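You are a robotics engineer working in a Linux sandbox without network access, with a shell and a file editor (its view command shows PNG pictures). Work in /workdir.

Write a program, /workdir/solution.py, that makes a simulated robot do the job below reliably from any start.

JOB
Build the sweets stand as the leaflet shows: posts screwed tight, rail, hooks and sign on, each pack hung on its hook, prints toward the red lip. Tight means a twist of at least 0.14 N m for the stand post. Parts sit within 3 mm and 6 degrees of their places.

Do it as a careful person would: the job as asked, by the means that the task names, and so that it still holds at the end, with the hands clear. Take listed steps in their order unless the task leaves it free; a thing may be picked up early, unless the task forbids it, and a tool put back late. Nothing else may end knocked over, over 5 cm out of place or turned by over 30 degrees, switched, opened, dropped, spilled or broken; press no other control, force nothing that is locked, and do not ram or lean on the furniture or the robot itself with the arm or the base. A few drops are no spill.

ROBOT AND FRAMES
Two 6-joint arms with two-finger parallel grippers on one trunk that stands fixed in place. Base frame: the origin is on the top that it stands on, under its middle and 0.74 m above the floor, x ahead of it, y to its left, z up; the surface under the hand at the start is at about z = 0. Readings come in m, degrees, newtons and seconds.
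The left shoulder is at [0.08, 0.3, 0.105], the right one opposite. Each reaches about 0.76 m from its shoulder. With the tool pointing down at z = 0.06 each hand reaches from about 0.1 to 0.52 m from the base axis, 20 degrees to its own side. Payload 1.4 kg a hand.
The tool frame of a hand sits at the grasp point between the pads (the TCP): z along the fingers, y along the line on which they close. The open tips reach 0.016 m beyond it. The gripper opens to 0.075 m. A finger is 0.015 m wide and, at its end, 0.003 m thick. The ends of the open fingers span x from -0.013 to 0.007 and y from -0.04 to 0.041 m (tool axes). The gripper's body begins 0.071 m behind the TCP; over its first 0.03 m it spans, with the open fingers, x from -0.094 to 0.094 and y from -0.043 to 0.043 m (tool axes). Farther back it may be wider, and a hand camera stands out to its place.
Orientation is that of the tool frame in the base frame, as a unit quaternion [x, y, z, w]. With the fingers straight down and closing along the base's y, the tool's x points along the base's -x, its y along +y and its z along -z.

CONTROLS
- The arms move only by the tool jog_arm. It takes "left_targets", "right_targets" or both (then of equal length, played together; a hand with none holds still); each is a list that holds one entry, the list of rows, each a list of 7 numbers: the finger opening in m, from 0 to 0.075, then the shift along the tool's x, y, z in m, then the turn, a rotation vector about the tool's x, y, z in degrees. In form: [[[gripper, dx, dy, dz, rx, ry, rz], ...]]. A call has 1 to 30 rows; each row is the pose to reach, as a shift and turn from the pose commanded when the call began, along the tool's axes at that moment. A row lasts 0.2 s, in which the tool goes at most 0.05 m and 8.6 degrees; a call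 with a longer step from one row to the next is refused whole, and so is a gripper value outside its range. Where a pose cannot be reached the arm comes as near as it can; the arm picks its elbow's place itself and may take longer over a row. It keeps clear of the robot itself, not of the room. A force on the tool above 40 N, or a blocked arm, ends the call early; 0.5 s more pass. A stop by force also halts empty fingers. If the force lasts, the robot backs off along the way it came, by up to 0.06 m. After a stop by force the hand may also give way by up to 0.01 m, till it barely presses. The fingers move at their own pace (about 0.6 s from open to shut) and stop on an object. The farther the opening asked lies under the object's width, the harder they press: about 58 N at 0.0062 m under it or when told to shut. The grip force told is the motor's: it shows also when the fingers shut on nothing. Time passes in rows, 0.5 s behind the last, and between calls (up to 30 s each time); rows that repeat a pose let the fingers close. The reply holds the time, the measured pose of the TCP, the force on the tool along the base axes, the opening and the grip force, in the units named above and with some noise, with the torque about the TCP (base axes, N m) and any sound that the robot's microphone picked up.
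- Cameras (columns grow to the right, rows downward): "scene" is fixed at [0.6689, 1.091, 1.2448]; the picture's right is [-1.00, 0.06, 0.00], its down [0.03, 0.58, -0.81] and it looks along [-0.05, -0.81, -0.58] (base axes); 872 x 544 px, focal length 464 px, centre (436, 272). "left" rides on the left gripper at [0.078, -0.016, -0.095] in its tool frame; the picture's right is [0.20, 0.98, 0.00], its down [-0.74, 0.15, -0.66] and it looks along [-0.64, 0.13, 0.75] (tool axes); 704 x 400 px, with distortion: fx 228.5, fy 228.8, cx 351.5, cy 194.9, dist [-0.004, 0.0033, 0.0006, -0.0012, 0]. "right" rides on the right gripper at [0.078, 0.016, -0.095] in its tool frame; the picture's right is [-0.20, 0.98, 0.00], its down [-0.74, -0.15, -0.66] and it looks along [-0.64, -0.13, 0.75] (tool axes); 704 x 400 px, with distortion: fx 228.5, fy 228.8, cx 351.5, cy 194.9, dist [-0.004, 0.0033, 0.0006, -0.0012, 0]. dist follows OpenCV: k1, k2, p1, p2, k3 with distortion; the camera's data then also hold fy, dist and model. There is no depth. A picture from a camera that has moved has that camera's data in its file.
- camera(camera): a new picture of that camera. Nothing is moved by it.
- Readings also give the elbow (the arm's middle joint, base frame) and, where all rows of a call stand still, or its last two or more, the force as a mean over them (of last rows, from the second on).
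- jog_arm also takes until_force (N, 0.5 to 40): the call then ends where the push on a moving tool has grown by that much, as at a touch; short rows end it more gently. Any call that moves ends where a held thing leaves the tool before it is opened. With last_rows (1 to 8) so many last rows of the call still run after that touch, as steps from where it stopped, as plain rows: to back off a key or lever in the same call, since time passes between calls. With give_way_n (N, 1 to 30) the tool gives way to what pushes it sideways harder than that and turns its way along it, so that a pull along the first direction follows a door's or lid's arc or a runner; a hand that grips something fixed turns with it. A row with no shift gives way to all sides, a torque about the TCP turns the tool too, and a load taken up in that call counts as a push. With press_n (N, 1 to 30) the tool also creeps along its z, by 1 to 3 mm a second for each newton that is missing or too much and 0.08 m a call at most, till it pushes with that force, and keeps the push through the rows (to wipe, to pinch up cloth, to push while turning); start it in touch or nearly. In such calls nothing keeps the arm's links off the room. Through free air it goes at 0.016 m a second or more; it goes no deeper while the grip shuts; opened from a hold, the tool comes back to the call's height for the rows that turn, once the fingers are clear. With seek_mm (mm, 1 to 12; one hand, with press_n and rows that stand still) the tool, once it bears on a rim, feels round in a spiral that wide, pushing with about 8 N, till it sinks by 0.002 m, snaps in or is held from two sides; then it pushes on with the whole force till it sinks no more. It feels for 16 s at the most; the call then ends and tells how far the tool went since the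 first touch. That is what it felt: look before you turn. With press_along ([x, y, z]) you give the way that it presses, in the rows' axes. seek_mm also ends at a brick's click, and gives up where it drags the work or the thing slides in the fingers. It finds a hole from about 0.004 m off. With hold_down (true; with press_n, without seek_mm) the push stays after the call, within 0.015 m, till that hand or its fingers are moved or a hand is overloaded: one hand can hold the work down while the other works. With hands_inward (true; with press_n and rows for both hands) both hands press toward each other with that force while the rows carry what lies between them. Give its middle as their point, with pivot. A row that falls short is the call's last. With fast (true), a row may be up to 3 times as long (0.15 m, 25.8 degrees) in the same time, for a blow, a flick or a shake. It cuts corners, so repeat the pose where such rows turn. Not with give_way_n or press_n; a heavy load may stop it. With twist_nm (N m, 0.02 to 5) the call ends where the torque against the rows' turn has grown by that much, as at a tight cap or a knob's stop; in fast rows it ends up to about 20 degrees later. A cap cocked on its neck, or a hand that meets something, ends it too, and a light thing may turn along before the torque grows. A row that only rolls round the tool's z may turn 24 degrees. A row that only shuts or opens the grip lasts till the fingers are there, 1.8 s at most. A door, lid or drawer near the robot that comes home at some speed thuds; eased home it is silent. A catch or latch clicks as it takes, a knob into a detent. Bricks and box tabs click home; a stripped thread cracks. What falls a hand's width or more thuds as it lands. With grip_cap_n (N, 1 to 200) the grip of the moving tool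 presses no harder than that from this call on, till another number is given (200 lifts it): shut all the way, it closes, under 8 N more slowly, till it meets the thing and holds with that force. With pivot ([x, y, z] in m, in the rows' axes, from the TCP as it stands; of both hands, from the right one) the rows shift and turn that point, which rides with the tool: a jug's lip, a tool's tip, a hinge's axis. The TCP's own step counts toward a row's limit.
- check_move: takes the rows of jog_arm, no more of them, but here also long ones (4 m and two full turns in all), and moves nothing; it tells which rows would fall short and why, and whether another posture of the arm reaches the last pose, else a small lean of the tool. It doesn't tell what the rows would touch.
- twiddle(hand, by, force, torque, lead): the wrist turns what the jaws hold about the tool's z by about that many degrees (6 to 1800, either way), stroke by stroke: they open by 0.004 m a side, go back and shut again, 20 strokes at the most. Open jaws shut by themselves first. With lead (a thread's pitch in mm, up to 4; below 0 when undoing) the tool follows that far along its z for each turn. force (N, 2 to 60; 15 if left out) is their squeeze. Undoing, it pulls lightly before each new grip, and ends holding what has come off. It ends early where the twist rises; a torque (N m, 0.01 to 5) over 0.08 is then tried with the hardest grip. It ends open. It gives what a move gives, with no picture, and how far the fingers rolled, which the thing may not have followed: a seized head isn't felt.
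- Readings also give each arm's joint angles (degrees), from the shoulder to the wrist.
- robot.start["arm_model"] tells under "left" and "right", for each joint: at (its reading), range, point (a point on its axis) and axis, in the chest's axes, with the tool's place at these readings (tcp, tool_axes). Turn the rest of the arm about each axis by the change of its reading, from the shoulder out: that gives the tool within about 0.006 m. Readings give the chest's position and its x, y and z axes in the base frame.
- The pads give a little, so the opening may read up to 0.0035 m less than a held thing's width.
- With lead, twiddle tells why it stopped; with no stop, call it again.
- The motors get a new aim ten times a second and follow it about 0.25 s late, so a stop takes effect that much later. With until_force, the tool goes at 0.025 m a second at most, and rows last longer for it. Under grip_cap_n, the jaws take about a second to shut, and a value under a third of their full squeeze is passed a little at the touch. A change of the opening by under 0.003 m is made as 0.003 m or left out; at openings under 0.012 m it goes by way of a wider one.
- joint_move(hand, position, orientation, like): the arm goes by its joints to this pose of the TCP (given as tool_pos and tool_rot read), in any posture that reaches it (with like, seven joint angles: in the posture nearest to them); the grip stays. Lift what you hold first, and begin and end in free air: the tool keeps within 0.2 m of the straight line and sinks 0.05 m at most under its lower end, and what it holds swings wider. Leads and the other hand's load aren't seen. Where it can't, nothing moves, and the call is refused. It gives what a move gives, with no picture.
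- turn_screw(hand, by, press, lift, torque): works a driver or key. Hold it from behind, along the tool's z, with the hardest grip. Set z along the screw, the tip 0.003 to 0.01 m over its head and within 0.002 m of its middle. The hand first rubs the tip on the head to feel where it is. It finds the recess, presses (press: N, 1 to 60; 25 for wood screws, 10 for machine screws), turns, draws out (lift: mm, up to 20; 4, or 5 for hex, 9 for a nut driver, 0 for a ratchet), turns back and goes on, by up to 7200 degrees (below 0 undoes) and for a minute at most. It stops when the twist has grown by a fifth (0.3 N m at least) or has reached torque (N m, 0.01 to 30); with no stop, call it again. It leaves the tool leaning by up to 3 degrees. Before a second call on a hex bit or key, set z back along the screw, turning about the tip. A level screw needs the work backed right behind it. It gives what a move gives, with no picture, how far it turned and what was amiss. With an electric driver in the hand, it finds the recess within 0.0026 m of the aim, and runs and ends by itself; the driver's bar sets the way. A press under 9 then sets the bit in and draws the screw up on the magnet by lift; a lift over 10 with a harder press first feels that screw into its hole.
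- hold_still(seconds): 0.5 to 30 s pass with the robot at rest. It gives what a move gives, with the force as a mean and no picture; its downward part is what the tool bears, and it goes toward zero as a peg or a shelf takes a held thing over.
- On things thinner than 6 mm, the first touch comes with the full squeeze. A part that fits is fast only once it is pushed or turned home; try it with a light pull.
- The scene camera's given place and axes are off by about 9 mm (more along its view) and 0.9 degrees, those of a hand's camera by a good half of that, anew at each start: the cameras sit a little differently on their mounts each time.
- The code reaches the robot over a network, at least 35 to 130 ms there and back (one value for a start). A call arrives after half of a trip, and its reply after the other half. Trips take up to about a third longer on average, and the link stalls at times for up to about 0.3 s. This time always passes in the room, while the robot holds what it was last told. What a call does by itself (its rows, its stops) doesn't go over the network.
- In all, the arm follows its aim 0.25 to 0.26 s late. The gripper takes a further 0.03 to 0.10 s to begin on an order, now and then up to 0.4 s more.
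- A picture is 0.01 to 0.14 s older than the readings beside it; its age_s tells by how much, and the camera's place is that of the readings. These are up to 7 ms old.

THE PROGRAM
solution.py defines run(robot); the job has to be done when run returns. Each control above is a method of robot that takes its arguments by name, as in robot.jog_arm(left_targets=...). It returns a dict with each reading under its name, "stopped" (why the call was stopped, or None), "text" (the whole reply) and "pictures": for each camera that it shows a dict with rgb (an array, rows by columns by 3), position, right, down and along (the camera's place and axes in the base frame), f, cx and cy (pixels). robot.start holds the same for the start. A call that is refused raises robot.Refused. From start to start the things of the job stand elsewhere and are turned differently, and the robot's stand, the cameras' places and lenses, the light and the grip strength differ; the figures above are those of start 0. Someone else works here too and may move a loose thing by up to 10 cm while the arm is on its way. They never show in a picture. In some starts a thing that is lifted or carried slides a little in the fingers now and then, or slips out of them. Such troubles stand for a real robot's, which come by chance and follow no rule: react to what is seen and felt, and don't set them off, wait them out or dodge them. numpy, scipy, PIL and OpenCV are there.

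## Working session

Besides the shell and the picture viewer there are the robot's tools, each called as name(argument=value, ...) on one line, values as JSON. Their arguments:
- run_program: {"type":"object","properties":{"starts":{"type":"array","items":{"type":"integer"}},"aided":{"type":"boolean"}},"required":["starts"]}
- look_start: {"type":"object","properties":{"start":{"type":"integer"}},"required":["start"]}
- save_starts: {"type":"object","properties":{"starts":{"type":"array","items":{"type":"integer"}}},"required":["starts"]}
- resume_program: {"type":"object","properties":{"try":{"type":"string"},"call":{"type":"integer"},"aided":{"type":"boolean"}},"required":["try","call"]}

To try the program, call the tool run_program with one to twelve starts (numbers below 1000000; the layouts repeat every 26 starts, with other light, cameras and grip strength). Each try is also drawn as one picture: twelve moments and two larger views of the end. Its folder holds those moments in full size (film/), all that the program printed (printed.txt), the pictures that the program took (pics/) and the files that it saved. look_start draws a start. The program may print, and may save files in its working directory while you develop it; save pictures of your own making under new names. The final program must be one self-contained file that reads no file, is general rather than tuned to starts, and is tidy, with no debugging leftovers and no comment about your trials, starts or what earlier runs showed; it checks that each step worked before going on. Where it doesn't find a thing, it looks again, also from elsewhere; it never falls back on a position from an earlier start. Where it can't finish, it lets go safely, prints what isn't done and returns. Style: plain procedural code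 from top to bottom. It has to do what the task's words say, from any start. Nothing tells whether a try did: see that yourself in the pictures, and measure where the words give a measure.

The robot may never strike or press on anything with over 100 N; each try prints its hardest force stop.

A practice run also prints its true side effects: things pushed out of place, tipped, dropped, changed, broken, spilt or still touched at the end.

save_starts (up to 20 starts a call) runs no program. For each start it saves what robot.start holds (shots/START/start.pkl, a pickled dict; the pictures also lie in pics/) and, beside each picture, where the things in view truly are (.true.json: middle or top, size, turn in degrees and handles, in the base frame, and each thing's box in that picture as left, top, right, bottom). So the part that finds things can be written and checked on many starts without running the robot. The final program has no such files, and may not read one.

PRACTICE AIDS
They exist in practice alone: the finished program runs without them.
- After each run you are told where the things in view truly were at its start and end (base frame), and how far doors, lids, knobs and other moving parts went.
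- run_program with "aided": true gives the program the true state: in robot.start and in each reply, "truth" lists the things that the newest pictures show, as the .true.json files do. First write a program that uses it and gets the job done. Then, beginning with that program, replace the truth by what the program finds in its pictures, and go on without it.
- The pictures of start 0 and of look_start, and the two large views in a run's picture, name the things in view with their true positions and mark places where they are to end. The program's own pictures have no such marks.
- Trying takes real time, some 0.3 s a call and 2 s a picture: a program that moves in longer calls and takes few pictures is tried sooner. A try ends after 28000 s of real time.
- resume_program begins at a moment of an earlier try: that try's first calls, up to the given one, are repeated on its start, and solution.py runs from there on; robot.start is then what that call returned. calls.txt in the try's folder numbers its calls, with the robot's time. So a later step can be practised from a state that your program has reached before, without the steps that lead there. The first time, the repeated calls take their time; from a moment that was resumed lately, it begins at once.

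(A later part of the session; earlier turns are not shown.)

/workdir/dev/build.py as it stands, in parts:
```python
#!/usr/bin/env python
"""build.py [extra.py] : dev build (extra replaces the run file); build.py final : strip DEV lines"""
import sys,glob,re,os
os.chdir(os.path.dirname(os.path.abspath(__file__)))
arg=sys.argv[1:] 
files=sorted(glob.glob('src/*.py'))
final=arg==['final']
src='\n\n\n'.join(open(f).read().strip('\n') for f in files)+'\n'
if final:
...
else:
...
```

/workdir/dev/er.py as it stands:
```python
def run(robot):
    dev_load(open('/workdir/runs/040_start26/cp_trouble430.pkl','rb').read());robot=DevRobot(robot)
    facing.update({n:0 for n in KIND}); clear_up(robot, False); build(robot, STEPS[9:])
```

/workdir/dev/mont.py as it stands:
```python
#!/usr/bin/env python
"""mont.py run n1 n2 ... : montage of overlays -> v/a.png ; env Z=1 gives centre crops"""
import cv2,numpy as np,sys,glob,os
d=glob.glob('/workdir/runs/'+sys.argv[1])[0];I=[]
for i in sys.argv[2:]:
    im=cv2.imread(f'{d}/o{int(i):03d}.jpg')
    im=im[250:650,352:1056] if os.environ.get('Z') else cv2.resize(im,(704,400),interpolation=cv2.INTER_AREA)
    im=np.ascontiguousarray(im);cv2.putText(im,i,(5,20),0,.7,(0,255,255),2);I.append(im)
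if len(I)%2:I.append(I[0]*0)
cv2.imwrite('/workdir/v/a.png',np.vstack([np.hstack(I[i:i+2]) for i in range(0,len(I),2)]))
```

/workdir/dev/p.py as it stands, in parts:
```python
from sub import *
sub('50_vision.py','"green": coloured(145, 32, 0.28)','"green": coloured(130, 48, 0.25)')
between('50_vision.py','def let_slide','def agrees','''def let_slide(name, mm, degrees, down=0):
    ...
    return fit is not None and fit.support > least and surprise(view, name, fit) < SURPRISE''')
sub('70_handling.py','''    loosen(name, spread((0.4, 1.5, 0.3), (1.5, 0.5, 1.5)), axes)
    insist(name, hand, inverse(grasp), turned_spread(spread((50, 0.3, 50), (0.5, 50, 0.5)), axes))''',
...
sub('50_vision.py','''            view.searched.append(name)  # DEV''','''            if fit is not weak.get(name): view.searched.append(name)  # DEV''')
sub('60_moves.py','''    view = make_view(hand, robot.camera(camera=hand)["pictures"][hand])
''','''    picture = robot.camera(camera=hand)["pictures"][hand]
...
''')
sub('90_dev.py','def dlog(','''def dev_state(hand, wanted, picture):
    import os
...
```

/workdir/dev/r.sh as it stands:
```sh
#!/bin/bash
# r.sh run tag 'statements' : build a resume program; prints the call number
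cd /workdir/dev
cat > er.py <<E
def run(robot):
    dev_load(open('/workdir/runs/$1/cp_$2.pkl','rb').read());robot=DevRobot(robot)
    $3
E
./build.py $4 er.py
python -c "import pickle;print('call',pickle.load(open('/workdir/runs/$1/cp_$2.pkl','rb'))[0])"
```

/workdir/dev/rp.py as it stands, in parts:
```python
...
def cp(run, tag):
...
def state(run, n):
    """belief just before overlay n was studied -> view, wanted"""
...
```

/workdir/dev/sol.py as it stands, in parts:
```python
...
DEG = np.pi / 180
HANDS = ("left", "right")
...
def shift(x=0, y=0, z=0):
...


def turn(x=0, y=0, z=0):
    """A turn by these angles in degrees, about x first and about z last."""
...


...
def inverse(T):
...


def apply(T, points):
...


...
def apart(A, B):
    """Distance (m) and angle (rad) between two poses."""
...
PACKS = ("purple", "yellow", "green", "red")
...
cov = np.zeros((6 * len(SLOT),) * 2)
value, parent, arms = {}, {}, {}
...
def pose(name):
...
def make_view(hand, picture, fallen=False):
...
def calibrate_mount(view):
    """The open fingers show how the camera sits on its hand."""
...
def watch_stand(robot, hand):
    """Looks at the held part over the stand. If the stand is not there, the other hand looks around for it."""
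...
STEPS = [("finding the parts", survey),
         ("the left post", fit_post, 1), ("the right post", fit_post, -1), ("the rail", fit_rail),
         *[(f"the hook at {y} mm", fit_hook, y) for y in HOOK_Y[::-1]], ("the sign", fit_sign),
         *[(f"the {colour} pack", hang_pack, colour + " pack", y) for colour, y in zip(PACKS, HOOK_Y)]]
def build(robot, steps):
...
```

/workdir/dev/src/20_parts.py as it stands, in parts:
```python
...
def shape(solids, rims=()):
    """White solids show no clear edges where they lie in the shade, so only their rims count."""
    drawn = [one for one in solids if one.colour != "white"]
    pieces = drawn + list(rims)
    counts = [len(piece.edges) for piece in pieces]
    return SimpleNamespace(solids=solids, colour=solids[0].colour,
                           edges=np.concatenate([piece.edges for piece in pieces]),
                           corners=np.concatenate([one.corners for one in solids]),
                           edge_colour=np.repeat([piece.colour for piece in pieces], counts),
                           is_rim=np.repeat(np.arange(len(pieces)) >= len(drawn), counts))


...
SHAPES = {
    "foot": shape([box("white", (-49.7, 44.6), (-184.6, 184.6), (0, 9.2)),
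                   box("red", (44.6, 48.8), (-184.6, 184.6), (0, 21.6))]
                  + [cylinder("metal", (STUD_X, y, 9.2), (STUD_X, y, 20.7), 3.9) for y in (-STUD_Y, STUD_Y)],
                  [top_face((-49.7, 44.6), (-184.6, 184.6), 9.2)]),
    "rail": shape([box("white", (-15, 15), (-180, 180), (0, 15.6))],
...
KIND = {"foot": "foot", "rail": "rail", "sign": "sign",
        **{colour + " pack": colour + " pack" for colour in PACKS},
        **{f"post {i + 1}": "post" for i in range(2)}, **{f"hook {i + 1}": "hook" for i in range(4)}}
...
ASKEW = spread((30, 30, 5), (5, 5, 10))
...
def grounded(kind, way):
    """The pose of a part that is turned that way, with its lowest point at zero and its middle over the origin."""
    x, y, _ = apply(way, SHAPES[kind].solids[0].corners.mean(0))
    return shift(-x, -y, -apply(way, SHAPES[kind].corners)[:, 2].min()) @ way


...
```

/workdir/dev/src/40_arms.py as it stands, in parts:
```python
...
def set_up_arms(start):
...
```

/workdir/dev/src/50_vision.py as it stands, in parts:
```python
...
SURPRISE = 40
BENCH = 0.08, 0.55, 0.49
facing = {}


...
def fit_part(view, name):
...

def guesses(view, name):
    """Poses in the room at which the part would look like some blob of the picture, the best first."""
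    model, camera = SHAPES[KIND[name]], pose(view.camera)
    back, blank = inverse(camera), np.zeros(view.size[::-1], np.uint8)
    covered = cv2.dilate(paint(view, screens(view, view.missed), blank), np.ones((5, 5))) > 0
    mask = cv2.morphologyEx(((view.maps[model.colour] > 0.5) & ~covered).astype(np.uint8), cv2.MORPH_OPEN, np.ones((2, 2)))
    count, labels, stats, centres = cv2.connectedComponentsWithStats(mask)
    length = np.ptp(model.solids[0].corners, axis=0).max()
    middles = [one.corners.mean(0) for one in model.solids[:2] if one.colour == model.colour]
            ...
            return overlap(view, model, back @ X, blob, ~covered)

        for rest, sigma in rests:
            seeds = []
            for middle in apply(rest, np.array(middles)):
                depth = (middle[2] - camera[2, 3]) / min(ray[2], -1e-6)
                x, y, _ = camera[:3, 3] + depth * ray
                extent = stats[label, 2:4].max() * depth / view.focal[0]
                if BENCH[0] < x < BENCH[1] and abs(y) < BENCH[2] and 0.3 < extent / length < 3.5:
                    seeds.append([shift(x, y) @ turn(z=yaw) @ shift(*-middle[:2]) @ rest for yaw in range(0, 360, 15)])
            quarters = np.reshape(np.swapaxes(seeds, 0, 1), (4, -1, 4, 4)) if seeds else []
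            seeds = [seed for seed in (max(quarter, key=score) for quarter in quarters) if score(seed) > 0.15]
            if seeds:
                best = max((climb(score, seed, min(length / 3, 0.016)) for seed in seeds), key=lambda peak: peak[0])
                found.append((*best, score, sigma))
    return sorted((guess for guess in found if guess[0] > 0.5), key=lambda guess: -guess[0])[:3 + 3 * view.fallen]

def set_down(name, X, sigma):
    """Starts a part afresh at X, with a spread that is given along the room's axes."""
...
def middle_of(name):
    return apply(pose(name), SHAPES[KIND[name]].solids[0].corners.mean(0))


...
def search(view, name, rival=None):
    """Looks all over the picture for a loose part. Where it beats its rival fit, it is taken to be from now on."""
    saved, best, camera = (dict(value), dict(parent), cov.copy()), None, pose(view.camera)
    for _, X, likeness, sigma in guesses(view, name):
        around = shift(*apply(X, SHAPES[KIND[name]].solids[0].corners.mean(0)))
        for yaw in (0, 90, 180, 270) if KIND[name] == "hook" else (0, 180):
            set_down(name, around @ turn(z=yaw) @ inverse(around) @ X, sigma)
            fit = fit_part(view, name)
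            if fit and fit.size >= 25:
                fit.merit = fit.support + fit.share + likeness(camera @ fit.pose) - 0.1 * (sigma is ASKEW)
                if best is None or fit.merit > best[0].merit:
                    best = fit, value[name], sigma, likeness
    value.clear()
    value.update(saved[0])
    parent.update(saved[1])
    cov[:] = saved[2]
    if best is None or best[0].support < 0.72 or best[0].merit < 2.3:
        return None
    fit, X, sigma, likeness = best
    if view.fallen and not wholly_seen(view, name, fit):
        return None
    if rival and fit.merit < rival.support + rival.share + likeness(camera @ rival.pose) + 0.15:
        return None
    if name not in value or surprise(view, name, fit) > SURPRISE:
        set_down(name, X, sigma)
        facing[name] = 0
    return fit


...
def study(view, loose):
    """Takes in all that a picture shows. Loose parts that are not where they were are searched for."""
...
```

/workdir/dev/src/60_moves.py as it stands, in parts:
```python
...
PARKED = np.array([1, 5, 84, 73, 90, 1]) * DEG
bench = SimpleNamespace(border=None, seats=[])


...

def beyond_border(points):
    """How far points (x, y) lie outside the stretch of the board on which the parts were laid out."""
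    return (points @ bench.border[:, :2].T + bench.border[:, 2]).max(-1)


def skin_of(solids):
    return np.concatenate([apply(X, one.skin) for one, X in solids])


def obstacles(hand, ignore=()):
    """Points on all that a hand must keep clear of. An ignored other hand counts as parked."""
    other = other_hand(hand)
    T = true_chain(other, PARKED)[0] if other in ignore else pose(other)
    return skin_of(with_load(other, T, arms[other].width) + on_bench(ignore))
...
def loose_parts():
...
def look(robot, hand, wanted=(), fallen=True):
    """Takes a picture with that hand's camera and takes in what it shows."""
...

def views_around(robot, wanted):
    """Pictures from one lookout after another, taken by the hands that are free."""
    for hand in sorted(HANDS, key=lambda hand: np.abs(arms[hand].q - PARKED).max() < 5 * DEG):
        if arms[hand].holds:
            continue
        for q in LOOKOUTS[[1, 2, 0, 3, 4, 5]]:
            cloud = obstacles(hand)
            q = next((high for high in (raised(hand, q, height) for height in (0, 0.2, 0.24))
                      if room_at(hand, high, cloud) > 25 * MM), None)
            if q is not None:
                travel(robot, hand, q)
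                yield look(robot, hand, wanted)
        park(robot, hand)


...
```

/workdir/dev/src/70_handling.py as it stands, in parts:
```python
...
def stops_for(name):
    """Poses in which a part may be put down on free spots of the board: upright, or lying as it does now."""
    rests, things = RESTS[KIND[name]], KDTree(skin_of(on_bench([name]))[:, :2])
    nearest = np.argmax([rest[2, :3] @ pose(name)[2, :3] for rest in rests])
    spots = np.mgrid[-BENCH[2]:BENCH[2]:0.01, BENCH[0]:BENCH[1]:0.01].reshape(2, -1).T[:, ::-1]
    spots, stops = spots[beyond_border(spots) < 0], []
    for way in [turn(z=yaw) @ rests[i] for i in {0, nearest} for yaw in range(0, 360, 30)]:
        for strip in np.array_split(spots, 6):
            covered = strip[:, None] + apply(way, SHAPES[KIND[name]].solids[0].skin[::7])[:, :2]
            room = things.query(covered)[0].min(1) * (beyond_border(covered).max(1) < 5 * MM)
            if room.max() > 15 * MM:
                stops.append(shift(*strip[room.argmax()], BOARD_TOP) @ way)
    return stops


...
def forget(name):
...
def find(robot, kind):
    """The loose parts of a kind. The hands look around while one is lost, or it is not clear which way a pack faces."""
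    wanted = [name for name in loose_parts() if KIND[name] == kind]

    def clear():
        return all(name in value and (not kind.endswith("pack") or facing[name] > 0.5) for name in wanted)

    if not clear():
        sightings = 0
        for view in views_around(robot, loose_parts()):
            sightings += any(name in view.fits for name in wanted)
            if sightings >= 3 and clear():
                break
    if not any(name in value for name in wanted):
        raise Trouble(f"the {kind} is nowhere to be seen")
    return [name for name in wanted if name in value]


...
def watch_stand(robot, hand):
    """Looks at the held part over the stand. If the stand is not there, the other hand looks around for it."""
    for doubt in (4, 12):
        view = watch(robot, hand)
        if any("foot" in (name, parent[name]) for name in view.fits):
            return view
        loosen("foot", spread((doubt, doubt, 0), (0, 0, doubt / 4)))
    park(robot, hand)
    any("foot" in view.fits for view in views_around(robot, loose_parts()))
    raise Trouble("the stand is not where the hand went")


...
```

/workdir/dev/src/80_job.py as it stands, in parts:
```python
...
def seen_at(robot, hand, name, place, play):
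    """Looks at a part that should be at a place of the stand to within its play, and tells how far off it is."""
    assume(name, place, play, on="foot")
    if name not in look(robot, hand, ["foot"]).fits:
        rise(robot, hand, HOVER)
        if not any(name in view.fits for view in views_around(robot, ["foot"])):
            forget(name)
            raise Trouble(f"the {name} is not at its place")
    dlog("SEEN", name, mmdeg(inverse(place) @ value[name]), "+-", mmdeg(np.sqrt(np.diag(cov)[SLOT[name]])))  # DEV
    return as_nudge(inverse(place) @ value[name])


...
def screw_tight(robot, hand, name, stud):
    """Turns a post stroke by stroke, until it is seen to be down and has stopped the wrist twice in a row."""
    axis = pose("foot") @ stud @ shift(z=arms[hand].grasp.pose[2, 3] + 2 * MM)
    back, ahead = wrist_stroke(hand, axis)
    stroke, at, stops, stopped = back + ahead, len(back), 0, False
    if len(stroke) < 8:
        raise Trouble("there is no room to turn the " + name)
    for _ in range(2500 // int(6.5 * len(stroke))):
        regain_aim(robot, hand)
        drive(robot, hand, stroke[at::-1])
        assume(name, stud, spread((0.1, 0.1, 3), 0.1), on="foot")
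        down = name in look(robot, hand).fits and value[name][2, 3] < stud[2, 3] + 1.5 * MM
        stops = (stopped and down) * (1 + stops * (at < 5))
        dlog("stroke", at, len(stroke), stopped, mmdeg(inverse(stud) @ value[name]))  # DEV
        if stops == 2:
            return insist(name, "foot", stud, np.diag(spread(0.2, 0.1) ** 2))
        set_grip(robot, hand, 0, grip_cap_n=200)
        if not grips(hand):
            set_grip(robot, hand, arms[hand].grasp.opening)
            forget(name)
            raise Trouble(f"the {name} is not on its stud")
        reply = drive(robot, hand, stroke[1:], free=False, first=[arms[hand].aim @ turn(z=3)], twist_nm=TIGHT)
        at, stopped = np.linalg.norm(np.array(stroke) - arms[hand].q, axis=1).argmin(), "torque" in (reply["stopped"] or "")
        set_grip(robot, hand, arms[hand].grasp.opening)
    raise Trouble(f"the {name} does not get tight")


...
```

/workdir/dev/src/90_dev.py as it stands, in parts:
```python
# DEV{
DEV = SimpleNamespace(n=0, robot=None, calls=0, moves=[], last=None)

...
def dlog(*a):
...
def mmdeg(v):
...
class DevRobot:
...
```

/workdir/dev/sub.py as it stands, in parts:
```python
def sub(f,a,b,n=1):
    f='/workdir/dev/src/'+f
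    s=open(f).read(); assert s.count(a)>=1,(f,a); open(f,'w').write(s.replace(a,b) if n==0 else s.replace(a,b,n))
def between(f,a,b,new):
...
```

View /workdir/v/a.png

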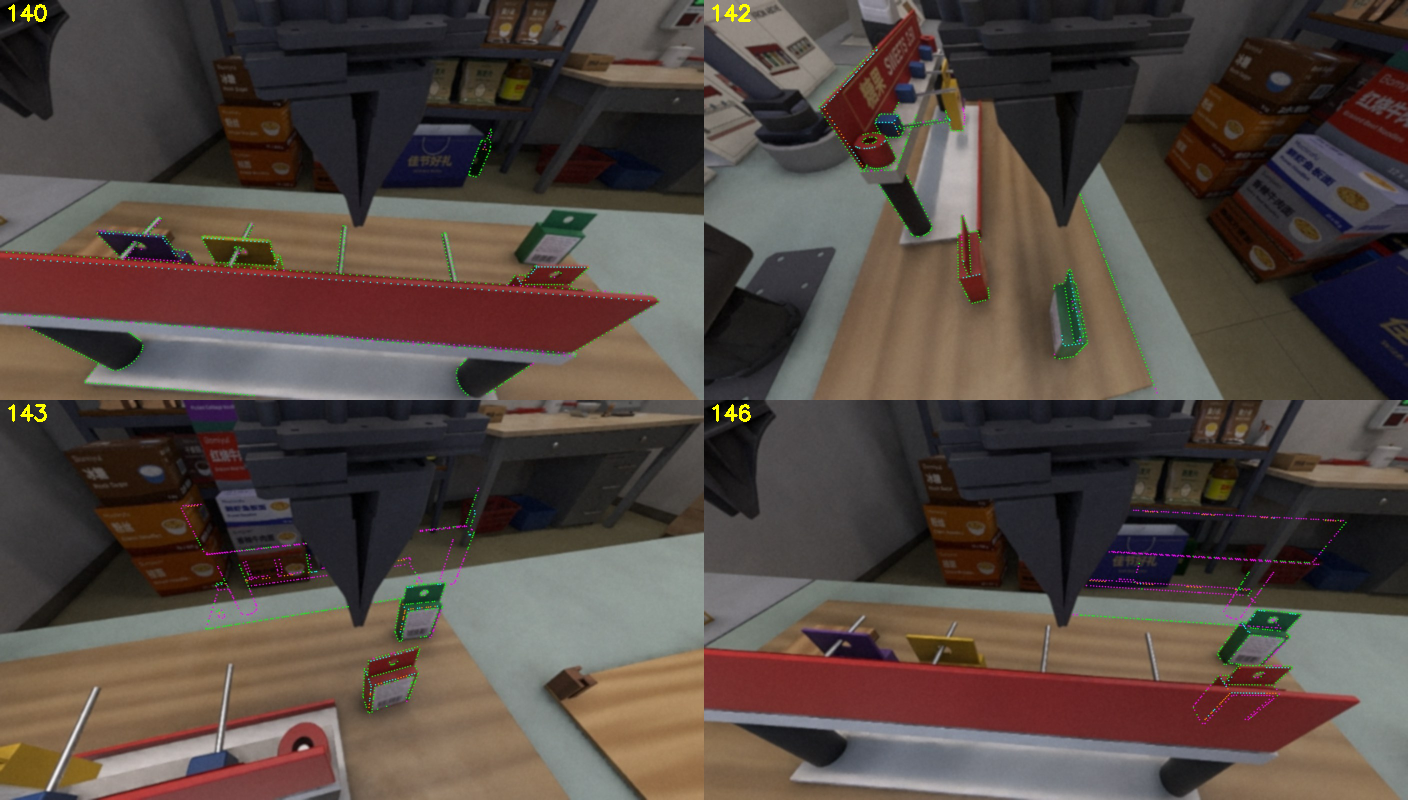

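```bash
cd /workdir/dev; cat > /tmp/e5.py <<'E'
import sys; sys.path.insert(0,'/workdir/dev')
from sub import *
sub('50_vision.py','''BENCH = 0.08, 0.55, 0.49
facing = {}
''','''STRAY = 0.1
bench = SimpleNamespace(border=ConvexHull([(x, y) for x in (0.18, 0.45) for y in (-0.39, 0.39)]).equations, seats=[])
facing = {}
''')
sub('60_moves.py','bench = SimpleNamespace(border=None, seats=[])\n','')
between('60_moves.py','def beyond_border(','def skin_of(','')
sub('50_vision.py','def guesses(','''def beyond_border(points):
    """How far points (x, y) lie outside the stretch of the bench on which the parts are laid out."""
    return (points @ bench.border[:, :2].T + bench.border[:, 2]).max(-1)


def may_lie(name, X):
    """Whether a part can have got to the pose X. The stand is at most shoved a little once it bears something."""
    if name == "foot" and "foot" in parent.values():
        return np.less(apart(value[name], X), (1.3 * STRAY, 45 * DEG)).all()
    return beyond_border(apply(X, SHAPES[KIND[name]].middle)[:2]) < STRAY


def guesses(''')
sub('50_vision.py','if BENCH[0] < x < BENCH[1] and abs(y) < BENCH[2] and 0.3','if beyond_border(np.array([x, y])) < STRAY and 0.3')
sub('20_parts.py','colour=solids[0].colour,\n','colour=solids[0].colour, middle=solids[0].corners.mean(0),\n')
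sub('20_parts.py','SHAPES[kind].solids[0].corners.mean(0)','SHAPES[kind].middle')
sub('50_vision.py','SHAPES[KIND[name]].solids[0].corners.mean(0)','SHAPES[KIND[name]].middle',0)
between('50_vision.py','''    saved, best, camera =''','''    value.clear()''','''    saved, best, camera, starts = (dict(value), dict(parent), cov.copy()), None, pose(view.camera), []
    for _, X, likeness, sigma in guesses(view, name):
        around = shift(*apply(X, SHAPES[KIND[name]].middle))
        turned = [around @ turn(z=yaw) @ inverse(around) @ X for yaw in range(0, 360, 90 if KIND[name] == "hook" else 180)]
        starts += [(X, likeness, sigma) for X in turned if may_lie(name, X)]
    for X, likeness, sigma in starts:
        set_down(name, X, sigma)
        fit = fit_part(view, name)
        if fit and fit.size >= 25:
            fit.merit = fit.support + fit.share + likeness(camera @ fit.pose) - 0.1 * (sigma is ASKEW)
            if DEV.robot is None and DEV.verbose: print(name, mmdeg(camera @ fit.pose), fit.size, "%.2f %.2f %.2f" % (fit.support, fit.share, fit.merit))  # DEV
            if best is None or fit.merit > best[0].merit:
                best = fit, X, sigma, likeness
''')
sub('90_dev.py','last=None)','last=None, verbose=False)')
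sub('70_handling.py','np.mgrid[-BENCH[2]:BENCH[2]:0.01, BENCH[0]:BENCH[1]:0.01].reshape(2, -1).T[:, ::-1]','np.mgrid[-0.5:0.5:0.01, 0.1:0.55:0.01].reshape(2, -1).T[:, ::-1]')
sub('70_handling.py','''views_around(robot, loose_parts()):
            sightings''','''views_around(robot, set(KIND) - {"foot"}):
            sightings''')
sub('70_handling.py','''views_around(robot, loose_parts()))''','''views_around(robot, KIND))''')
sub('70_handling.py','look(robot, hand, ["foot"])','look(robot, hand)',0)
sub('80_job.py','look(robot, hand, ["foot"])','look(robot, hand)',0)
sub('80_job.py','views_around(robot, ["foot"])','views_around(robot)',0)
sub('60_moves.py','def views_around(robot, wanted):','def views_around(robot, wanted=()):')
E
python /tmp/e5.py; ./build.py; cat > t8.py <<'E'
from rp import *
import sys
run=sys.argv[1]; name=sys.argv[2]
cp('043_start26','step9')
DEV.verbose=True
for n in sys.argv[3:]:
    v,w=state(run,int(n)); v.fallen=True
    print('---',n)
    if name!='foot': forget(name)
    study(v,[name]); print(name in v.fits and mmdeg(pose(name)))
E
python t8.py 043_start26 'green pack' 140 142 143 146;  python t8.py 043_start26 foot 142
```

```text
1872 lines
--- 140
green pack (360.5 -345.1 7.8 0.0 0.0 -3.6) 121 0.80 0.88 2.54
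green pack (360.1 -345.0 7.9 0.0 0.0 176.9) 77 0.69 0.79 1.99
green pack (362.9 -348.2 5.3 -0.1 0.2 -4.2) 125 0.79 0.88 2.44
green pack (361.6 -347.7 5.6 1.5 0.2 175.0) 80 0.70 0.80 1.92
green pack (430.5 -447.0 30.1 18.3 -115.7 -123.7) 72 0.46 0.51 1.47
green pack (406.9 -375.2 33.7 97.0 10.4 16.5) 41 0.50 0.63 1.51
green pack (398.4 -362.0 36.3 -14.5 121.7 -115.1) 68 0.42 0.46 1.38
green pack (367.5 -380.7 39.0 -81.0 -8.4 18.1) 89 0.49 0.64 1.56
green pack (422.4 -418.4 15.9 102.1 -38.9 93.5) 56 0.48 0.55 1.48
green pack (472.3 -476.5 12.2 -40.7 -79.7 -38.9) 61 0.54 0.59 1.57
(360.3 -344.9 8.0 -0.0 0.0 -3.9)
--- 142
green pack (360.1 -344.6 8.0 -0.0 0.0 -3.8) 82 0.93 0.94 2.73
green pack (360.0 -344.5 8.0 0.0 0.0 176.2) 102 0.67 0.75 2.10
green pack (360.5 -344.6 6.5 -0.5 -0.0 -3.7) 84 0.95 0.96 2.68
green pack (360.7 -344.6 6.2 -0.3 0.8 176.3) 99 0.69 0.78 2.06
green pack (359.6 -368.5 34.9 -93.2 4.4 -2.0) 60 0.46 0.58 1.71
green pack (369.7 -299.3 32.5 10.6 127.2 -124.1) 90 0.50 0.59 1.66
green pack (363.9 -303.1 33.5 86.7 -2.4 -3.5) 74 0.36 0.43 1.37
green pack (365.1 -366.6 33.8 -2.7 122.8 121.5) 82 0.54 0.60 1.76
(360.0 -344.6 8.0 -0.0 -0.0 -3.7)
--- 143
green pack (359.4 -345.0 7.7 -0.0 0.0 -3.5) 103 0.78 0.87 2.46
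green pack (359.3 -344.8 7.8 0.1 0.1 175.4) 73 0.58 0.71 1.74
green pack (360.7 -346.2 6.6 -0.5 -0.3 -4.1) 100 0.78 0.88 2.38
green pack (358.8 -345.4 7.6 0.8 0.9 175.2) 70 0.56 0.70 1.61
green pack (401.1 -345.6 25.6 98.2 17.8 15.8) 52 0.46 0.58 1.44
green pack (414.9 -364.5 33.8 45.7 -91.5 -94.0) 72 0.27 0.57 1.11
green pack (398.1 -345.2 32.3 -11.5 119.8 -112.0) 63 0.38 0.49 1.36
green pack (383.5 -380.9 33.4 -85.8 -19.7 25.4) 70 0.42 0.44 1.20
green pack (459.4 -420.2 24.9 -100.2 43.7 108.0) 71 0.36 0.45 1.28
green pack (402.9 -383.7 19.9 7.7 93.5 -20.3) 40 0.31 0.40 1.00
green pack (398.3 -362.5 21.3 100.2 -39.3 99.8) 62 0.30 0.42 1.16
green pack (467.8 -430.4 18.5 -34.7 -80.5 -33.2) 51 0.29 0.39 1.07
(359.3 -344.9 8.0 -0.0 0.0 -3.8)
--- 146
green pack (360.5 -345.2 7.2 0.0 0.1 -3.6) 118 0.85 0.92 2.58
green pack (359.9 -344.7 7.7 0.1 0.1 176.8) 72 0.76 0.83 2.08
green pack (362.4 -347.8 5.3 -0.3 0.1 -4.1) 122 0.87 0.93 2.53
green pack (360.6 -347.0 5.9 1.5 0.7 175.4) 80 0.68 0.79 1.85
green pack (440.1 -459.8 28.8 12.9 -115.3 -123.2) 65 0.24 0.37 1.03
green pack (411.2 -379.3 31.3 96.6 10.2 15.4) 43 0.44 0.53 1.32
green pack (395.2 -357.3 38.6 -18.5 123.7 -116.0) 66 0.32 0.44 1.25
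green pack (372.4 -387.9 34.0 -81.7 -7.8 17.3) 81 0.45 0.57 1.42
green pack (475.6 -479.9 13.4 -42.2 -80.8 -37.8) 53 0.62 0.68 1.73
green pack (434.2 -428.7 15.2 101.3 -48.7 94.3) 33 0.48 0.64 1.50
(360.1 -344.5 8.0 -0.0 0.0 -3.8)
--- 142
foot (228.1 -29.8 8.1 0.0 0.0 0.2) 146 0.69 0.79 2.36
foot (228.9 -31.6 10.4 -0.1 -0.5 0.3) 148 0.70 0.80 2.28
(227.5 -29.1 8.0 0.0 0.0 0.3)
```

```bash
cd /workdir/dev
./r.sh 043_start26 trouble582 'clear_up(robot, False); build(robot, STEPS[11:])'
```

```text
1877 lines
call 582
```

resume_program(try="043_start26", call=582, aided=true)

```text
start 26: the program ran to its end; ended at 1335 s after 220 calls; force stops 0; side effects: none; picture: runs/044_start26/film.png
truly, at the start (base frame, m): hook rail middle [0.325, -0.034, 0.016], turned 89.0 degrees; header sign middle [0.4, -0.034, 0.037], turned 91.0 degrees; display hook middle [0.362, 0.211, 0.028], turned 90.0 degrees; haw flakes pack middle [0.27, -0.279, 0.056], turned 94.0 degrees; display hook middle [0.362, 0.266, 0.028], turned 90.0 degrees; mint drops pack middle [0.355, -0.369, 0.056], turned 87.0 degrees; ginger candy pack middle [0.27, -0.369, 0.056], turned 92.0 degrees; plum candy pack middle [0.355, -0.279, 0.056], turned 85.0 degrees; stand post middle [0.17, -0.279, 0.072], turned 91.0 degrees; stand post middle [0.17, 0.211, 0.072], turned 90.0 degrees; hook block middle [0.293, 0.238, 0.017], turned 90.0 degrees; spice box middle [0.355, 0.517, 0.035], turned 87.0 degrees; sesame paste jar middle [0.235, 0.52, 0.033], turned 94.0 degrees; sweets stand board middle [0.285, -0.034, 0.004], turned 90.0 degrees; stand foot middle [0.225, -0.034, 0.019], turned 90.0 degrees; tea box middle [0.365, 0.62, 0.038], turned 96.0 degrees
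truly, at the end (base frame, m): hook rail middle [0.197, -0.034, 0.122], turned 90.0 degrees; header sign middle [0.196, -0.034, 0.159], turned 90.0 degrees; haw flakes pack middle [0.27, -0.279, 0.056], turned 94.0 degrees; mint drops pack middle [0.207, -0.039, 0.043], turned -91.0 degrees; ginger candy pack middle [0.238, 0.005, 0.102], turned 88.0 degrees; plum candy pack middle [0.205, 0.061, 0.028], turned 95.0 degrees; stand post middle [0.198, -0.199, 0.082], turned 86.0 degrees; stand post middle [0.197, 0.131, 0.082], turned 93.0 degrees; hook block middle [0.292, 0.238, 0.017], turned 90.0 degrees; spice box middle [0.355, 0.517, 0.035], turned 87.0 degrees; sesame paste jar middle [0.235, 0.52, 0.033], turned 94.0 degrees; sweets stand board middle [0.285, -0.034, 0.004], turned 90.0 degrees; stand foot middle [0.224, -0.034, 0.019], turned 90.0 degrees; tea box middle [0.365, 0.62, 0.038], turned 96.0 degrees; chilli paste jar middle [0.245, 0.62, 0.037], turned 86.0 degrees; bag tray middle [0.145, -0.625, 0.022], turned 90.0 degrees
Trouble: the right hand was held up on its way
Trouble: the green pack is nowhere to be seen
Trouble: the green pack is nowhere to be seen
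Trouble: the green pack is nowhere to be seen
Trouble: the green pack is nowhere to be seen
Trouble: the green pack is nowhere to be seen
Trouble: the green pack is nowhere to be seen
Not done: the green pack, the red pack
```

```bash
cd /workdir; dev/lg 044_start26 582 625 " off \| ease \|inhand"; head -c 600 runs/044_start26/printed.txt; grep -n "^582 \|^583 \|^430 \|^500 \|^560 " runs/044_start26/calls.txt runs/043_start26/calls.txt; dev/mont.py 044_start26 138 139 140 141
```

```text
[587] o138 r fot:1.00/4 ral:1.00/3 sin:0.97/1 yel:0.72/1 po2:0.85/2 ho1:0.94/1 ho2:0.93/5 ho3:0.88/1 ho4:0.96/1 | pur:0.00/0
[589] o139 r fot:0.83/2 ral:1.00/1 sin:0.89/4 po1:1.00/0 ho1:0.93/2 ho4:0.91/1 red:0.73/0 |
[596] TROUBLE the right hand was held up on its way [('hook rail', [0.197, -0.034, 0.122], 90.0, 0), ('header si', [0.196, -0.034, 0.159], 90.0, 0), ('haw flake', [0.27, -0.279, 0.056], 94.0
[597] jog_arm {} ['stopped in row 1 (right hand): the held thing left the tool; the commanded pose is now the measured one']
[602] o140 r fot:1.00/5 ral:0.99/2 sin:0.88/4 yel:0.68/7 po2:0.87/1 ho2:0.69/2 ho3:0.78/3 | pur:0.00/0 ho1:0.39/9 ho4:0.52/7
[604] o141 r fot:0.96/1 sin:0.85/3 po1:1.00/0 ho4:0.82/4 red:0.69/0 | ral:0.31/3 ho1:0.52/3
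[606] o142 r fot:0.61/1 sin:0.85/5 yel:0.73/6 red:0.95/0 po1:0.97/2 po2:0.90/0 ho2:0.58/0 ho3:0.91/0 | ral:0.44/1 pur:0.00/0 ho1:0.00/0 ho4:0.00/0
[609] o143 r fot:0.96/2 ral:0.72/2 sin:0.92/1 yel:0.80/1 red:1.00/0 po1:0.95/0 po2:0.81/1 ho3:1.00/0 ho4:0.85/4 | ho1:0.50/2 ho2:0.44/3
[612] o144 r fot:0.79/6 ral:1.00/1 sin:0.92/1 yel:0.62/2 red:0.98/1 po1:0.97/0 ho1:0.63/2 ho4:1.00/1 |
[614] o145 r fot:0.96/4 ral:0.80/3 sin:0.74/1 yel:0.83/3 *red:0.75/0 | ho1:0.22/0 ho4:0.04/0
[618] o146 l fot:0.68/4 ral:0.69/4 sin:0.93/1 yel:0.70/6 po1:0.57/0 po2:0.91/6 ho1:0.72/2 ho3:0.82/3 ho4:0.69/2 | pur:0.14/0 ho2:0.32/2
[620] o147 l fot:0.91/2 ral:0.74/3 sin:1.00/2 yel:0.95/4 po2:0.92/0 ho2:0.78/1 ho3:0.95/2 red:0.80/3 | pur:0.26/0
[622] o148 l fot:1.00/0 sin:0.69/5 yel:0.86/1 po1:1.00/1 po2:0.89/0 ho3:1.00/0 red:0.74/1 | ral:0.43/3 pur:0.00/0 ho1:0.17/0 ho2:0.00/0 ho4:0.04/0
[624] o149 l fot:0.97/0 ral:0.71/3 sin:1.00/1 po2:0.94/0 ho3:0.86/1 red:0.72/0 | pur:0.39/1 ho2:0.33/5
Trouble: the right hand was held up on its way
Trouble: the green pack is nowhere to be seen
Trouble: the green pack is nowhere to be seen
Trouble: the green pack is nowhere to be seen
Trouble: the green pack is nowhere to be seen
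Trouble: the green pack is nowhere to be seen
Trouble: the green pack is nowhere to be seen
Not done: the green pack, the red pack
runs/044_start26/calls.txt:430:430 670.1 s camera
runs/044_start26/calls.txt:500:500 834.4 s camera
runs/044_start26/calls.txt:560:560 914.3 s jog_arm
runs/044_start26/calls.txt:582:582 940.1 s camera
runs/044_start26/calls.txt:583:583 941.7 s jog_arm
runs/043_start26/calls.txt:430:430 670.1 s camera
runs/043_start26/calls.txt:500:500 834.4 s camera
runs/043_start26/calls.txt:560:560 913.8 s jog_arm
runs/043_start26/calls.txt:582:582 939.5 s camera
runs/043_start26/calls.txt:583:583 941.1 s jog_arm
```

View /workdir/v/a.png

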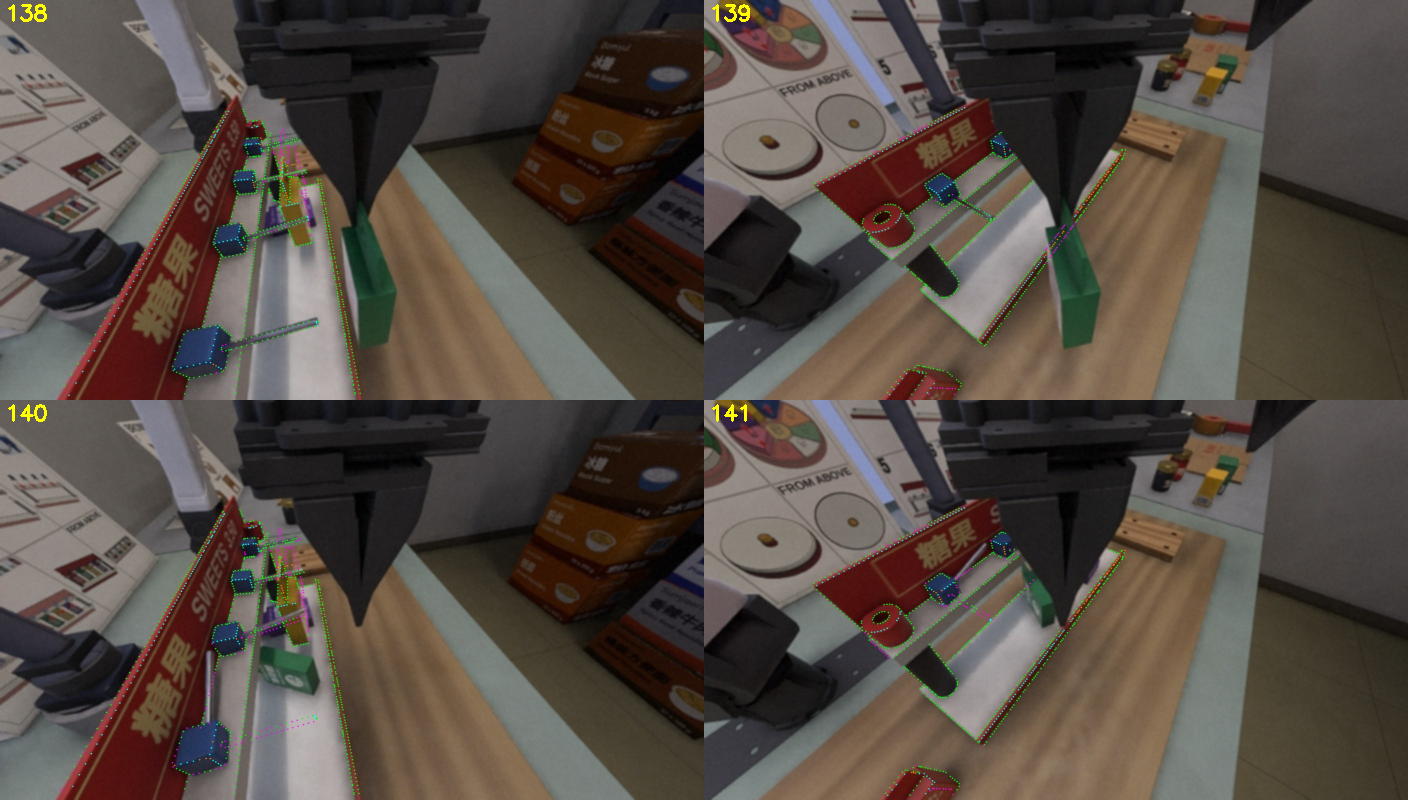

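```bash
cd /workdir/dev
cat > x_drop.py <<'E'
RNG = np.random.default_rng()
DROP = []


class Dropper(DevRobot):
    def __getattr__(self, name):
        call = DevRobot.__getattr__(self, name)

        def wrapped(**k):
            for hand in HANDS:
                rows, held = k.get(hand + "_targets"), arms[hand].holds
                if rows and held in DROP and np.linalg.norm(rows[0][-1][1:4]) > 0.045:
                    DROP.remove(held)
                    i = RNG.integers(1, min(8, len(rows[0])))
                    dlog("DROPPING", held, i, len(rows[0]))
                    for r in rows[0][i:]:
                        r[0] = arms[hand].grasp.width + 0.008
                    call(**k)
                    return call(**{hand + "_targets": [[[arms[hand].grasp.width + 0.008] + [0.0] * 6] * 3 + [[0.0] * 7] * 3]})
            return call(**k)
        return wrapped


def run(robot):
    robot = Dropper(robot)
    DROP.extend([str(c) + " pack" for c in RNG.choice(PACKS, 3, replace=False)])
    set_up_arms(robot.start)
    for hand in HANDS:
        calibrate_mount(make_view(hand, robot.start["pictures"][hand]))
    build(robot, STEPS)
E
./build.py x_drop.py
```

```text
1904 lines
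```

run_program(starts=[17,22,23,24], aided=true)

```text
start 17: the program ran to its end; ended at 1132 s after 657 calls; force stops 0; side effects: none; picture: runs/045_start17/film.png
truly, at the start (base frame, m): hook rail middle [0.325, -0.034, 0.016], turned 89.0 degrees; header sign middle [0.4, -0.034, 0.037], turned 91.0 degrees; display hook middle [0.362, 0.211, 0.028], turned 90.0 degrees; haw flakes pack middle [0.27, -0.279, 0.056], turned 94.0 degrees; display hook middle [0.362, 0.266, 0.028], turned 90.0 degrees; mint drops pack middle [0.355, -0.369, 0.056], turned 87.0 degrees; ginger candy pack middle [0.27, -0.369, 0.056], turned 92.0 degrees; display hook middle [0.277, 0.266, 0.028], turned 90.0 degrees; plum candy pack middle [0.355, -0.279, 0.056], turned 85.0 degrees; stand post middle [0.17, -0.279, 0.072], turned 90.0 degrees; stand post middle [0.17, 0.211, 0.072], turned 90.0 degrees; hook block middle [0.293, 0.238, 0.017], turned 90.0 degrees; spice box middle [0.355, 0.517, 0.035], turned 87.0 degrees; sesame paste jar middle [0.235, 0.52, 0.033], turned 94.0 degrees; sweets stand board middle [0.285, -0.034, 0.004], turned 90.0 degrees; stand foot middle [0.225, -0.034, 0.019], turned 90.0 degrees
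truly, at the end (base frame, m): hook rail middle [0.198, -0.035, 0.122], turned 90.0 degrees; header sign middle [0.197, -0.035, 0.159], turned 90.0 degrees; haw flakes pack middle [0.27, -0.28, 0.056], turned 94.0 degrees; display hook middle [0.225, 0.004, 0.132], turned 90.0 degrees; mint drops pack middle [0.357, -0.37, 0.056], turned 87.0 degrees; display hook middle [0.224, -0.074, 0.132], turned 89.0 degrees; ginger candy pack middle [0.319, -0.379, 0.049], turned 91.0 degrees; plum candy pack middle [0.238, 0.081, 0.101], turned 90.0 degrees; stand post middle [0.197, -0.2, 0.082], turned 97.0 degrees; stand post middle [0.198, 0.13, 0.082], turned 85.0 degrees; hook block middle [0.292, 0.237, 0.017], turned 90.0 degrees; spice box middle [0.355, 0.517, 0.035], turned 87.0 degrees; sesame paste jar middle [0.235, 0.52, 0.033], turned 94.0 degrees; sweets stand board middle [0.285, -0.035, 0.004], turned 90.0 degrees; stand foot middle [0.224, -0.035, 0.019], turned 90.0 degrees; tea box middle [0.365, 0.62, 0.038], turned 96.0 degrees
Trouble: the yellow pack has slipped out of the fingers
Trouble: the yellow pack is nowhere to be seen
Trouble: the yellow pack is nowhere to be seen
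Trouble: the yellow pack is nowhere to be seen
Trouble: the yellow pack is nowhere to be seen
Trouble: the yellow pack is nowhere to be seen
Trouble: the yellow pack is nowhere to be seen
Not done: the yellow pack, the green pack, the red pack

start 22: the program ran to its end; ended at 1352 s after 769 calls; force stops 0; side effects: none; picture: runs/045_start22/film.png
truly, at the start (base frame, m): hook rail middle [0.325, -0.034, 0.016], turned 89.0 degrees; header sign middle [0.4, -0.034, 0.037], turned 91.0 degrees; display hook middle [0.362, 0.211, 0.028], turned 90.0 degrees; haw flakes pack middle [0.27, -0.279, 0.056], turned 94.0 degrees; display hook middle [0.362, 0.266, 0.028], turned 90.0 degrees; mint drops pack middle [0.355, -0.369, 0.056], turned 87.0 degrees; display hook middle [0.277, 0.211, 0.028], turned 90.0 degrees; ginger candy pack middle [0.27, -0.369, 0.056], turned 92.0 degrees; display hook middle [0.277, 0.266, 0.028], turned 90.0 degrees; plum candy pack middle [0.355, -0.279, 0.056], turned 85.0 degrees; stand post middle [0.17, -0.279, 0.072], turned 90.0 degrees; stand post middle [0.17, 0.211, 0.072], turned 90.0 degrees; hook block middle [0.293, 0.238, 0.017], turned 90.0 degrees; spice box middle [0.355, 0.517, 0.035], turned 87.0 degrees; sesame paste jar middle [0.235, 0.52, 0.033], turned 94.0 degrees; sweets stand board middle [0.285, -0.034, 0.004], turned 90.0 degrees
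truly, at the end (base frame, m): hook rail middle [0.198, -0.034, 0.122], turned 90.0 degrees; header sign middle [0.197, -0.035, 0.159], turned 90.0 degrees; display hook middle [0.225, 0.082, 0.13], turned 90.0 degrees; haw flakes pack middle [0.237, -0.152, 0.101], turned 90.0 degrees; mint drops pack middle [0.238, -0.073, 0.102], turned 90.0 degrees; plum candy pack middle [0.238, 0.082, 0.102], turned 91.0 degrees; stand post middle [0.197, 0.13, 0.082], turned 92.0 degrees; hook block middle [0.292, 0.238, 0.017], turned 90.0 degrees; spice box middle [0.355, 0.517, 0.035], turned 87.0 degrees; sesame paste jar middle [0.235, 0.52, 0.033], turned 94.0 degrees; sweets stand board middle [0.285, -0.035, 0.004], turned 90.0 degrees; stand foot middle [0.224, -0.035, 0.019], turned 90.0 degrees; tea box middle [0.365, 0.62, 0.038], turned 96.0 degrees; chilli paste jar middle [0.245, 0.62, 0.037], turned 86.0 degrees; bag tray middle [0.145, -0.625, 0.022], turned 90.0 degrees
solution.py:1413: RuntimeWarning: invalid value encountered in arccos
  dlog("FETCH", name, hand, mmdeg(grasp.pose), "pitch %.0f" % (np.arccos(-grasp.pose[2, 2]) / DEG))  # DEV
Trouble: the purple pack has slipped out of the fingers
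Trouble: the yellow pack has slipped out of the fingers
Trouble: the green pack has slipped out of the fingers

start 23: the program ran to its end; ended at 1656 s after 938 calls; force stops 0; side effects: none; picture: runs/045_start23/film.png
truly, at the start (base frame, m): hook rail middle [0.325, -0.034, 0.016], turned 89.0 degrees; header sign middle [0.4, -0.034, 0.037], turned 91.0 degrees; display hook middle [0.362, 0.211, 0.028], turned 90.0 degrees; haw flakes pack middle [0.27, -0.279, 0.056], turned 94.0 degrees; display hook middle [0.362, 0.266, 0.028], turned 90.0 degrees; mint drops pack middle [0.355, -0.369, 0.056], turned 87.0 degrees; display hook middle [0.277, 0.211, 0.028], turned 90.0 degrees; ginger candy pack middle [0.27, -0.369, 0.056], turned 92.0 degrees; display hook middle [0.277, 0.266, 0.028], turned 90.0 degrees; plum candy pack middle [0.355, -0.279, 0.056], turned 85.0 degrees; stand post middle [0.17, -0.279, 0.072], turned 90.0 degrees; stand post middle [0.17, 0.211, 0.072], turned 90.0 degrees; hook block middle [0.293, 0.238, 0.017], turned 90.0 degrees; spice box middle [0.355, 0.517, 0.035], turned 87.0 degrees; sesame paste jar middle [0.235, 0.52, 0.033], turned 94.0 degrees; sweets stand board middle [0.285, -0.034, 0.004], turned 90.0 degrees
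truly, at the end (base frame, m): hook rail middle [0.198, -0.034, 0.122], turned 90.0 degrees; header sign middle [0.197, -0.035, 0.159], turned 90.0 degrees; display hook middle [0.225, 0.083, 0.13], turned 90.0 degrees; haw flakes pack middle [0.237, -0.151, 0.101], turned 90.0 degrees; display hook middle [0.226, 0.004, 0.13], turned 90.0 degrees; mint drops pack middle [0.237, -0.073, 0.101], turned 90.0 degrees; display hook middle [0.226, -0.073, 0.13], turned 90.0 degrees; ginger candy pack middle [0.238, 0.004, 0.102], turned 90.0 degrees; display hook middle [0.226, -0.151, 0.13], turned 90.0 degrees; plum candy pack middle [0.238, 0.083, 0.102], turned 89.0 degrees; stand post middle [0.198, -0.2, 0.082], turned 95.0 degrees; stand post middle [0.198, 0.13, 0.082], turned 82.0 degrees; hook block middle [0.292, 0.238, 0.017], turned 90.0 degrees; spice box middle [0.355, 0.517, 0.035], turned 87.0 degrees; sweets stand board middle [0.285, -0.035, 0.004], turned 90.0 degrees; stand foot middle [0.224, -0.035, 0.019], turned 90.0 degrees
solution.py:1413: RuntimeWarning: invalid value encountered in arccos
  dlog("FETCH", name, hand, mmdeg(grasp.pose), "pitch %.0f" % (np.arccos(-grasp.pose[2, 2]) / DEG))  # DEV
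Trouble: the purple pack has slipped out of the fingers
Trouble: the yellow pack has slipped out of the fingers
Trouble: the green pack has slipped out of the fingers
Trouble: the green pack is nowhere to be seen
Trouble: the green pack has slipped out of the fingers
Trouble: the green pack is not where the hand reached for it
Trouble: the green pack is not where the hand reached for it

start 24: the program ran to its end; ended at 1364 s after 787 calls; force stops 0; side effects: none; picture: runs/045_start24/film.png
truly, at the start (base frame, m): hook rail middle [0.325, -0.034, 0.016], turned 89.0 degrees; header sign middle [0.4, -0.034, 0.037], turned 91.0 degrees; display hook middle [0.362, 0.211, 0.028], turned 90.0 degrees; haw flakes pack middle [0.27, -0.279, 0.056], turned 94.0 degrees; display hook middle [0.362, 0.266, 0.028], turned 90.0 degrees; mint drops pack middle [0.355, -0.369, 0.056], turned 87.0 degrees; display hook middle [0.277, 0.211, 0.028], turned 90.0 degrees; ginger candy pack middle [0.27, -0.369, 0.056], turned 92.0 degrees; display hook middle [0.277, 0.266, 0.028], turned 90.0 degrees; plum candy pack middle [0.355, -0.279, 0.056], turned 85.0 degrees; stand post middle [0.17, -0.279, 0.072], turned 90.0 degrees; stand post middle [0.17, 0.211, 0.072], turned 90.0 degrees; hook block middle [0.293, 0.238, 0.017], turned 90.0 degrees; spice box middle [0.355, 0.517, 0.035], turned 87.0 degrees; sesame paste jar middle [0.235, 0.52, 0.033], turned 94.0 degrees; sweets stand board middle [0.285, -0.034, 0.004], turned 90.0 degrees
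truly, at the end (base frame, m): hook rail middle [0.198, -0.036, 0.122], turned 90.0 degrees; header sign middle [0.198, -0.035, 0.159], turned 90.0 degrees; display hook middle [0.226, 0.082, 0.13], turned 90.0 degrees; haw flakes pack middle [0.238, -0.153, 0.101], turned 90.0 degrees; display hook middle [0.226, 0.003, 0.13], turned 90.0 degrees; mint drops pack middle [0.237, -0.075, 0.101], turned 89.0 degrees; display hook middle [0.226, -0.075, 0.13], turned 90.0 degrees; ginger candy pack middle [0.238, 0.003, 0.101], turned 90.0 degrees; display hook middle [0.226, -0.153, 0.13], turned 90.0 degrees; plum candy pack middle [0.237, 0.082, 0.101], turned 90.0 degrees; stand post middle [0.198, 0.13, 0.082], turned 108.0 degrees; hook block middle [0.291, 0.237, 0.017], turned 90.0 degrees; spice box middle [0.355, 0.517, 0.035], turned 87.0 degrees; sesame paste jar middle [0.235, 0.52, 0.033], turned 94.0 degrees; sweets stand board middle [0.285, -0.035, 0.004], turned 90.0 degrees; stand foot middle [0.224, -0.035, 0.019], turned 90.0 degrees
Trouble: the hook 1 did not go into its hole
Trouble: the purple pack has slipped out of the fingers
Trouble: the green pack has slipped out of the fingers
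Trouble: the red pack has slipped out of the fingers
```

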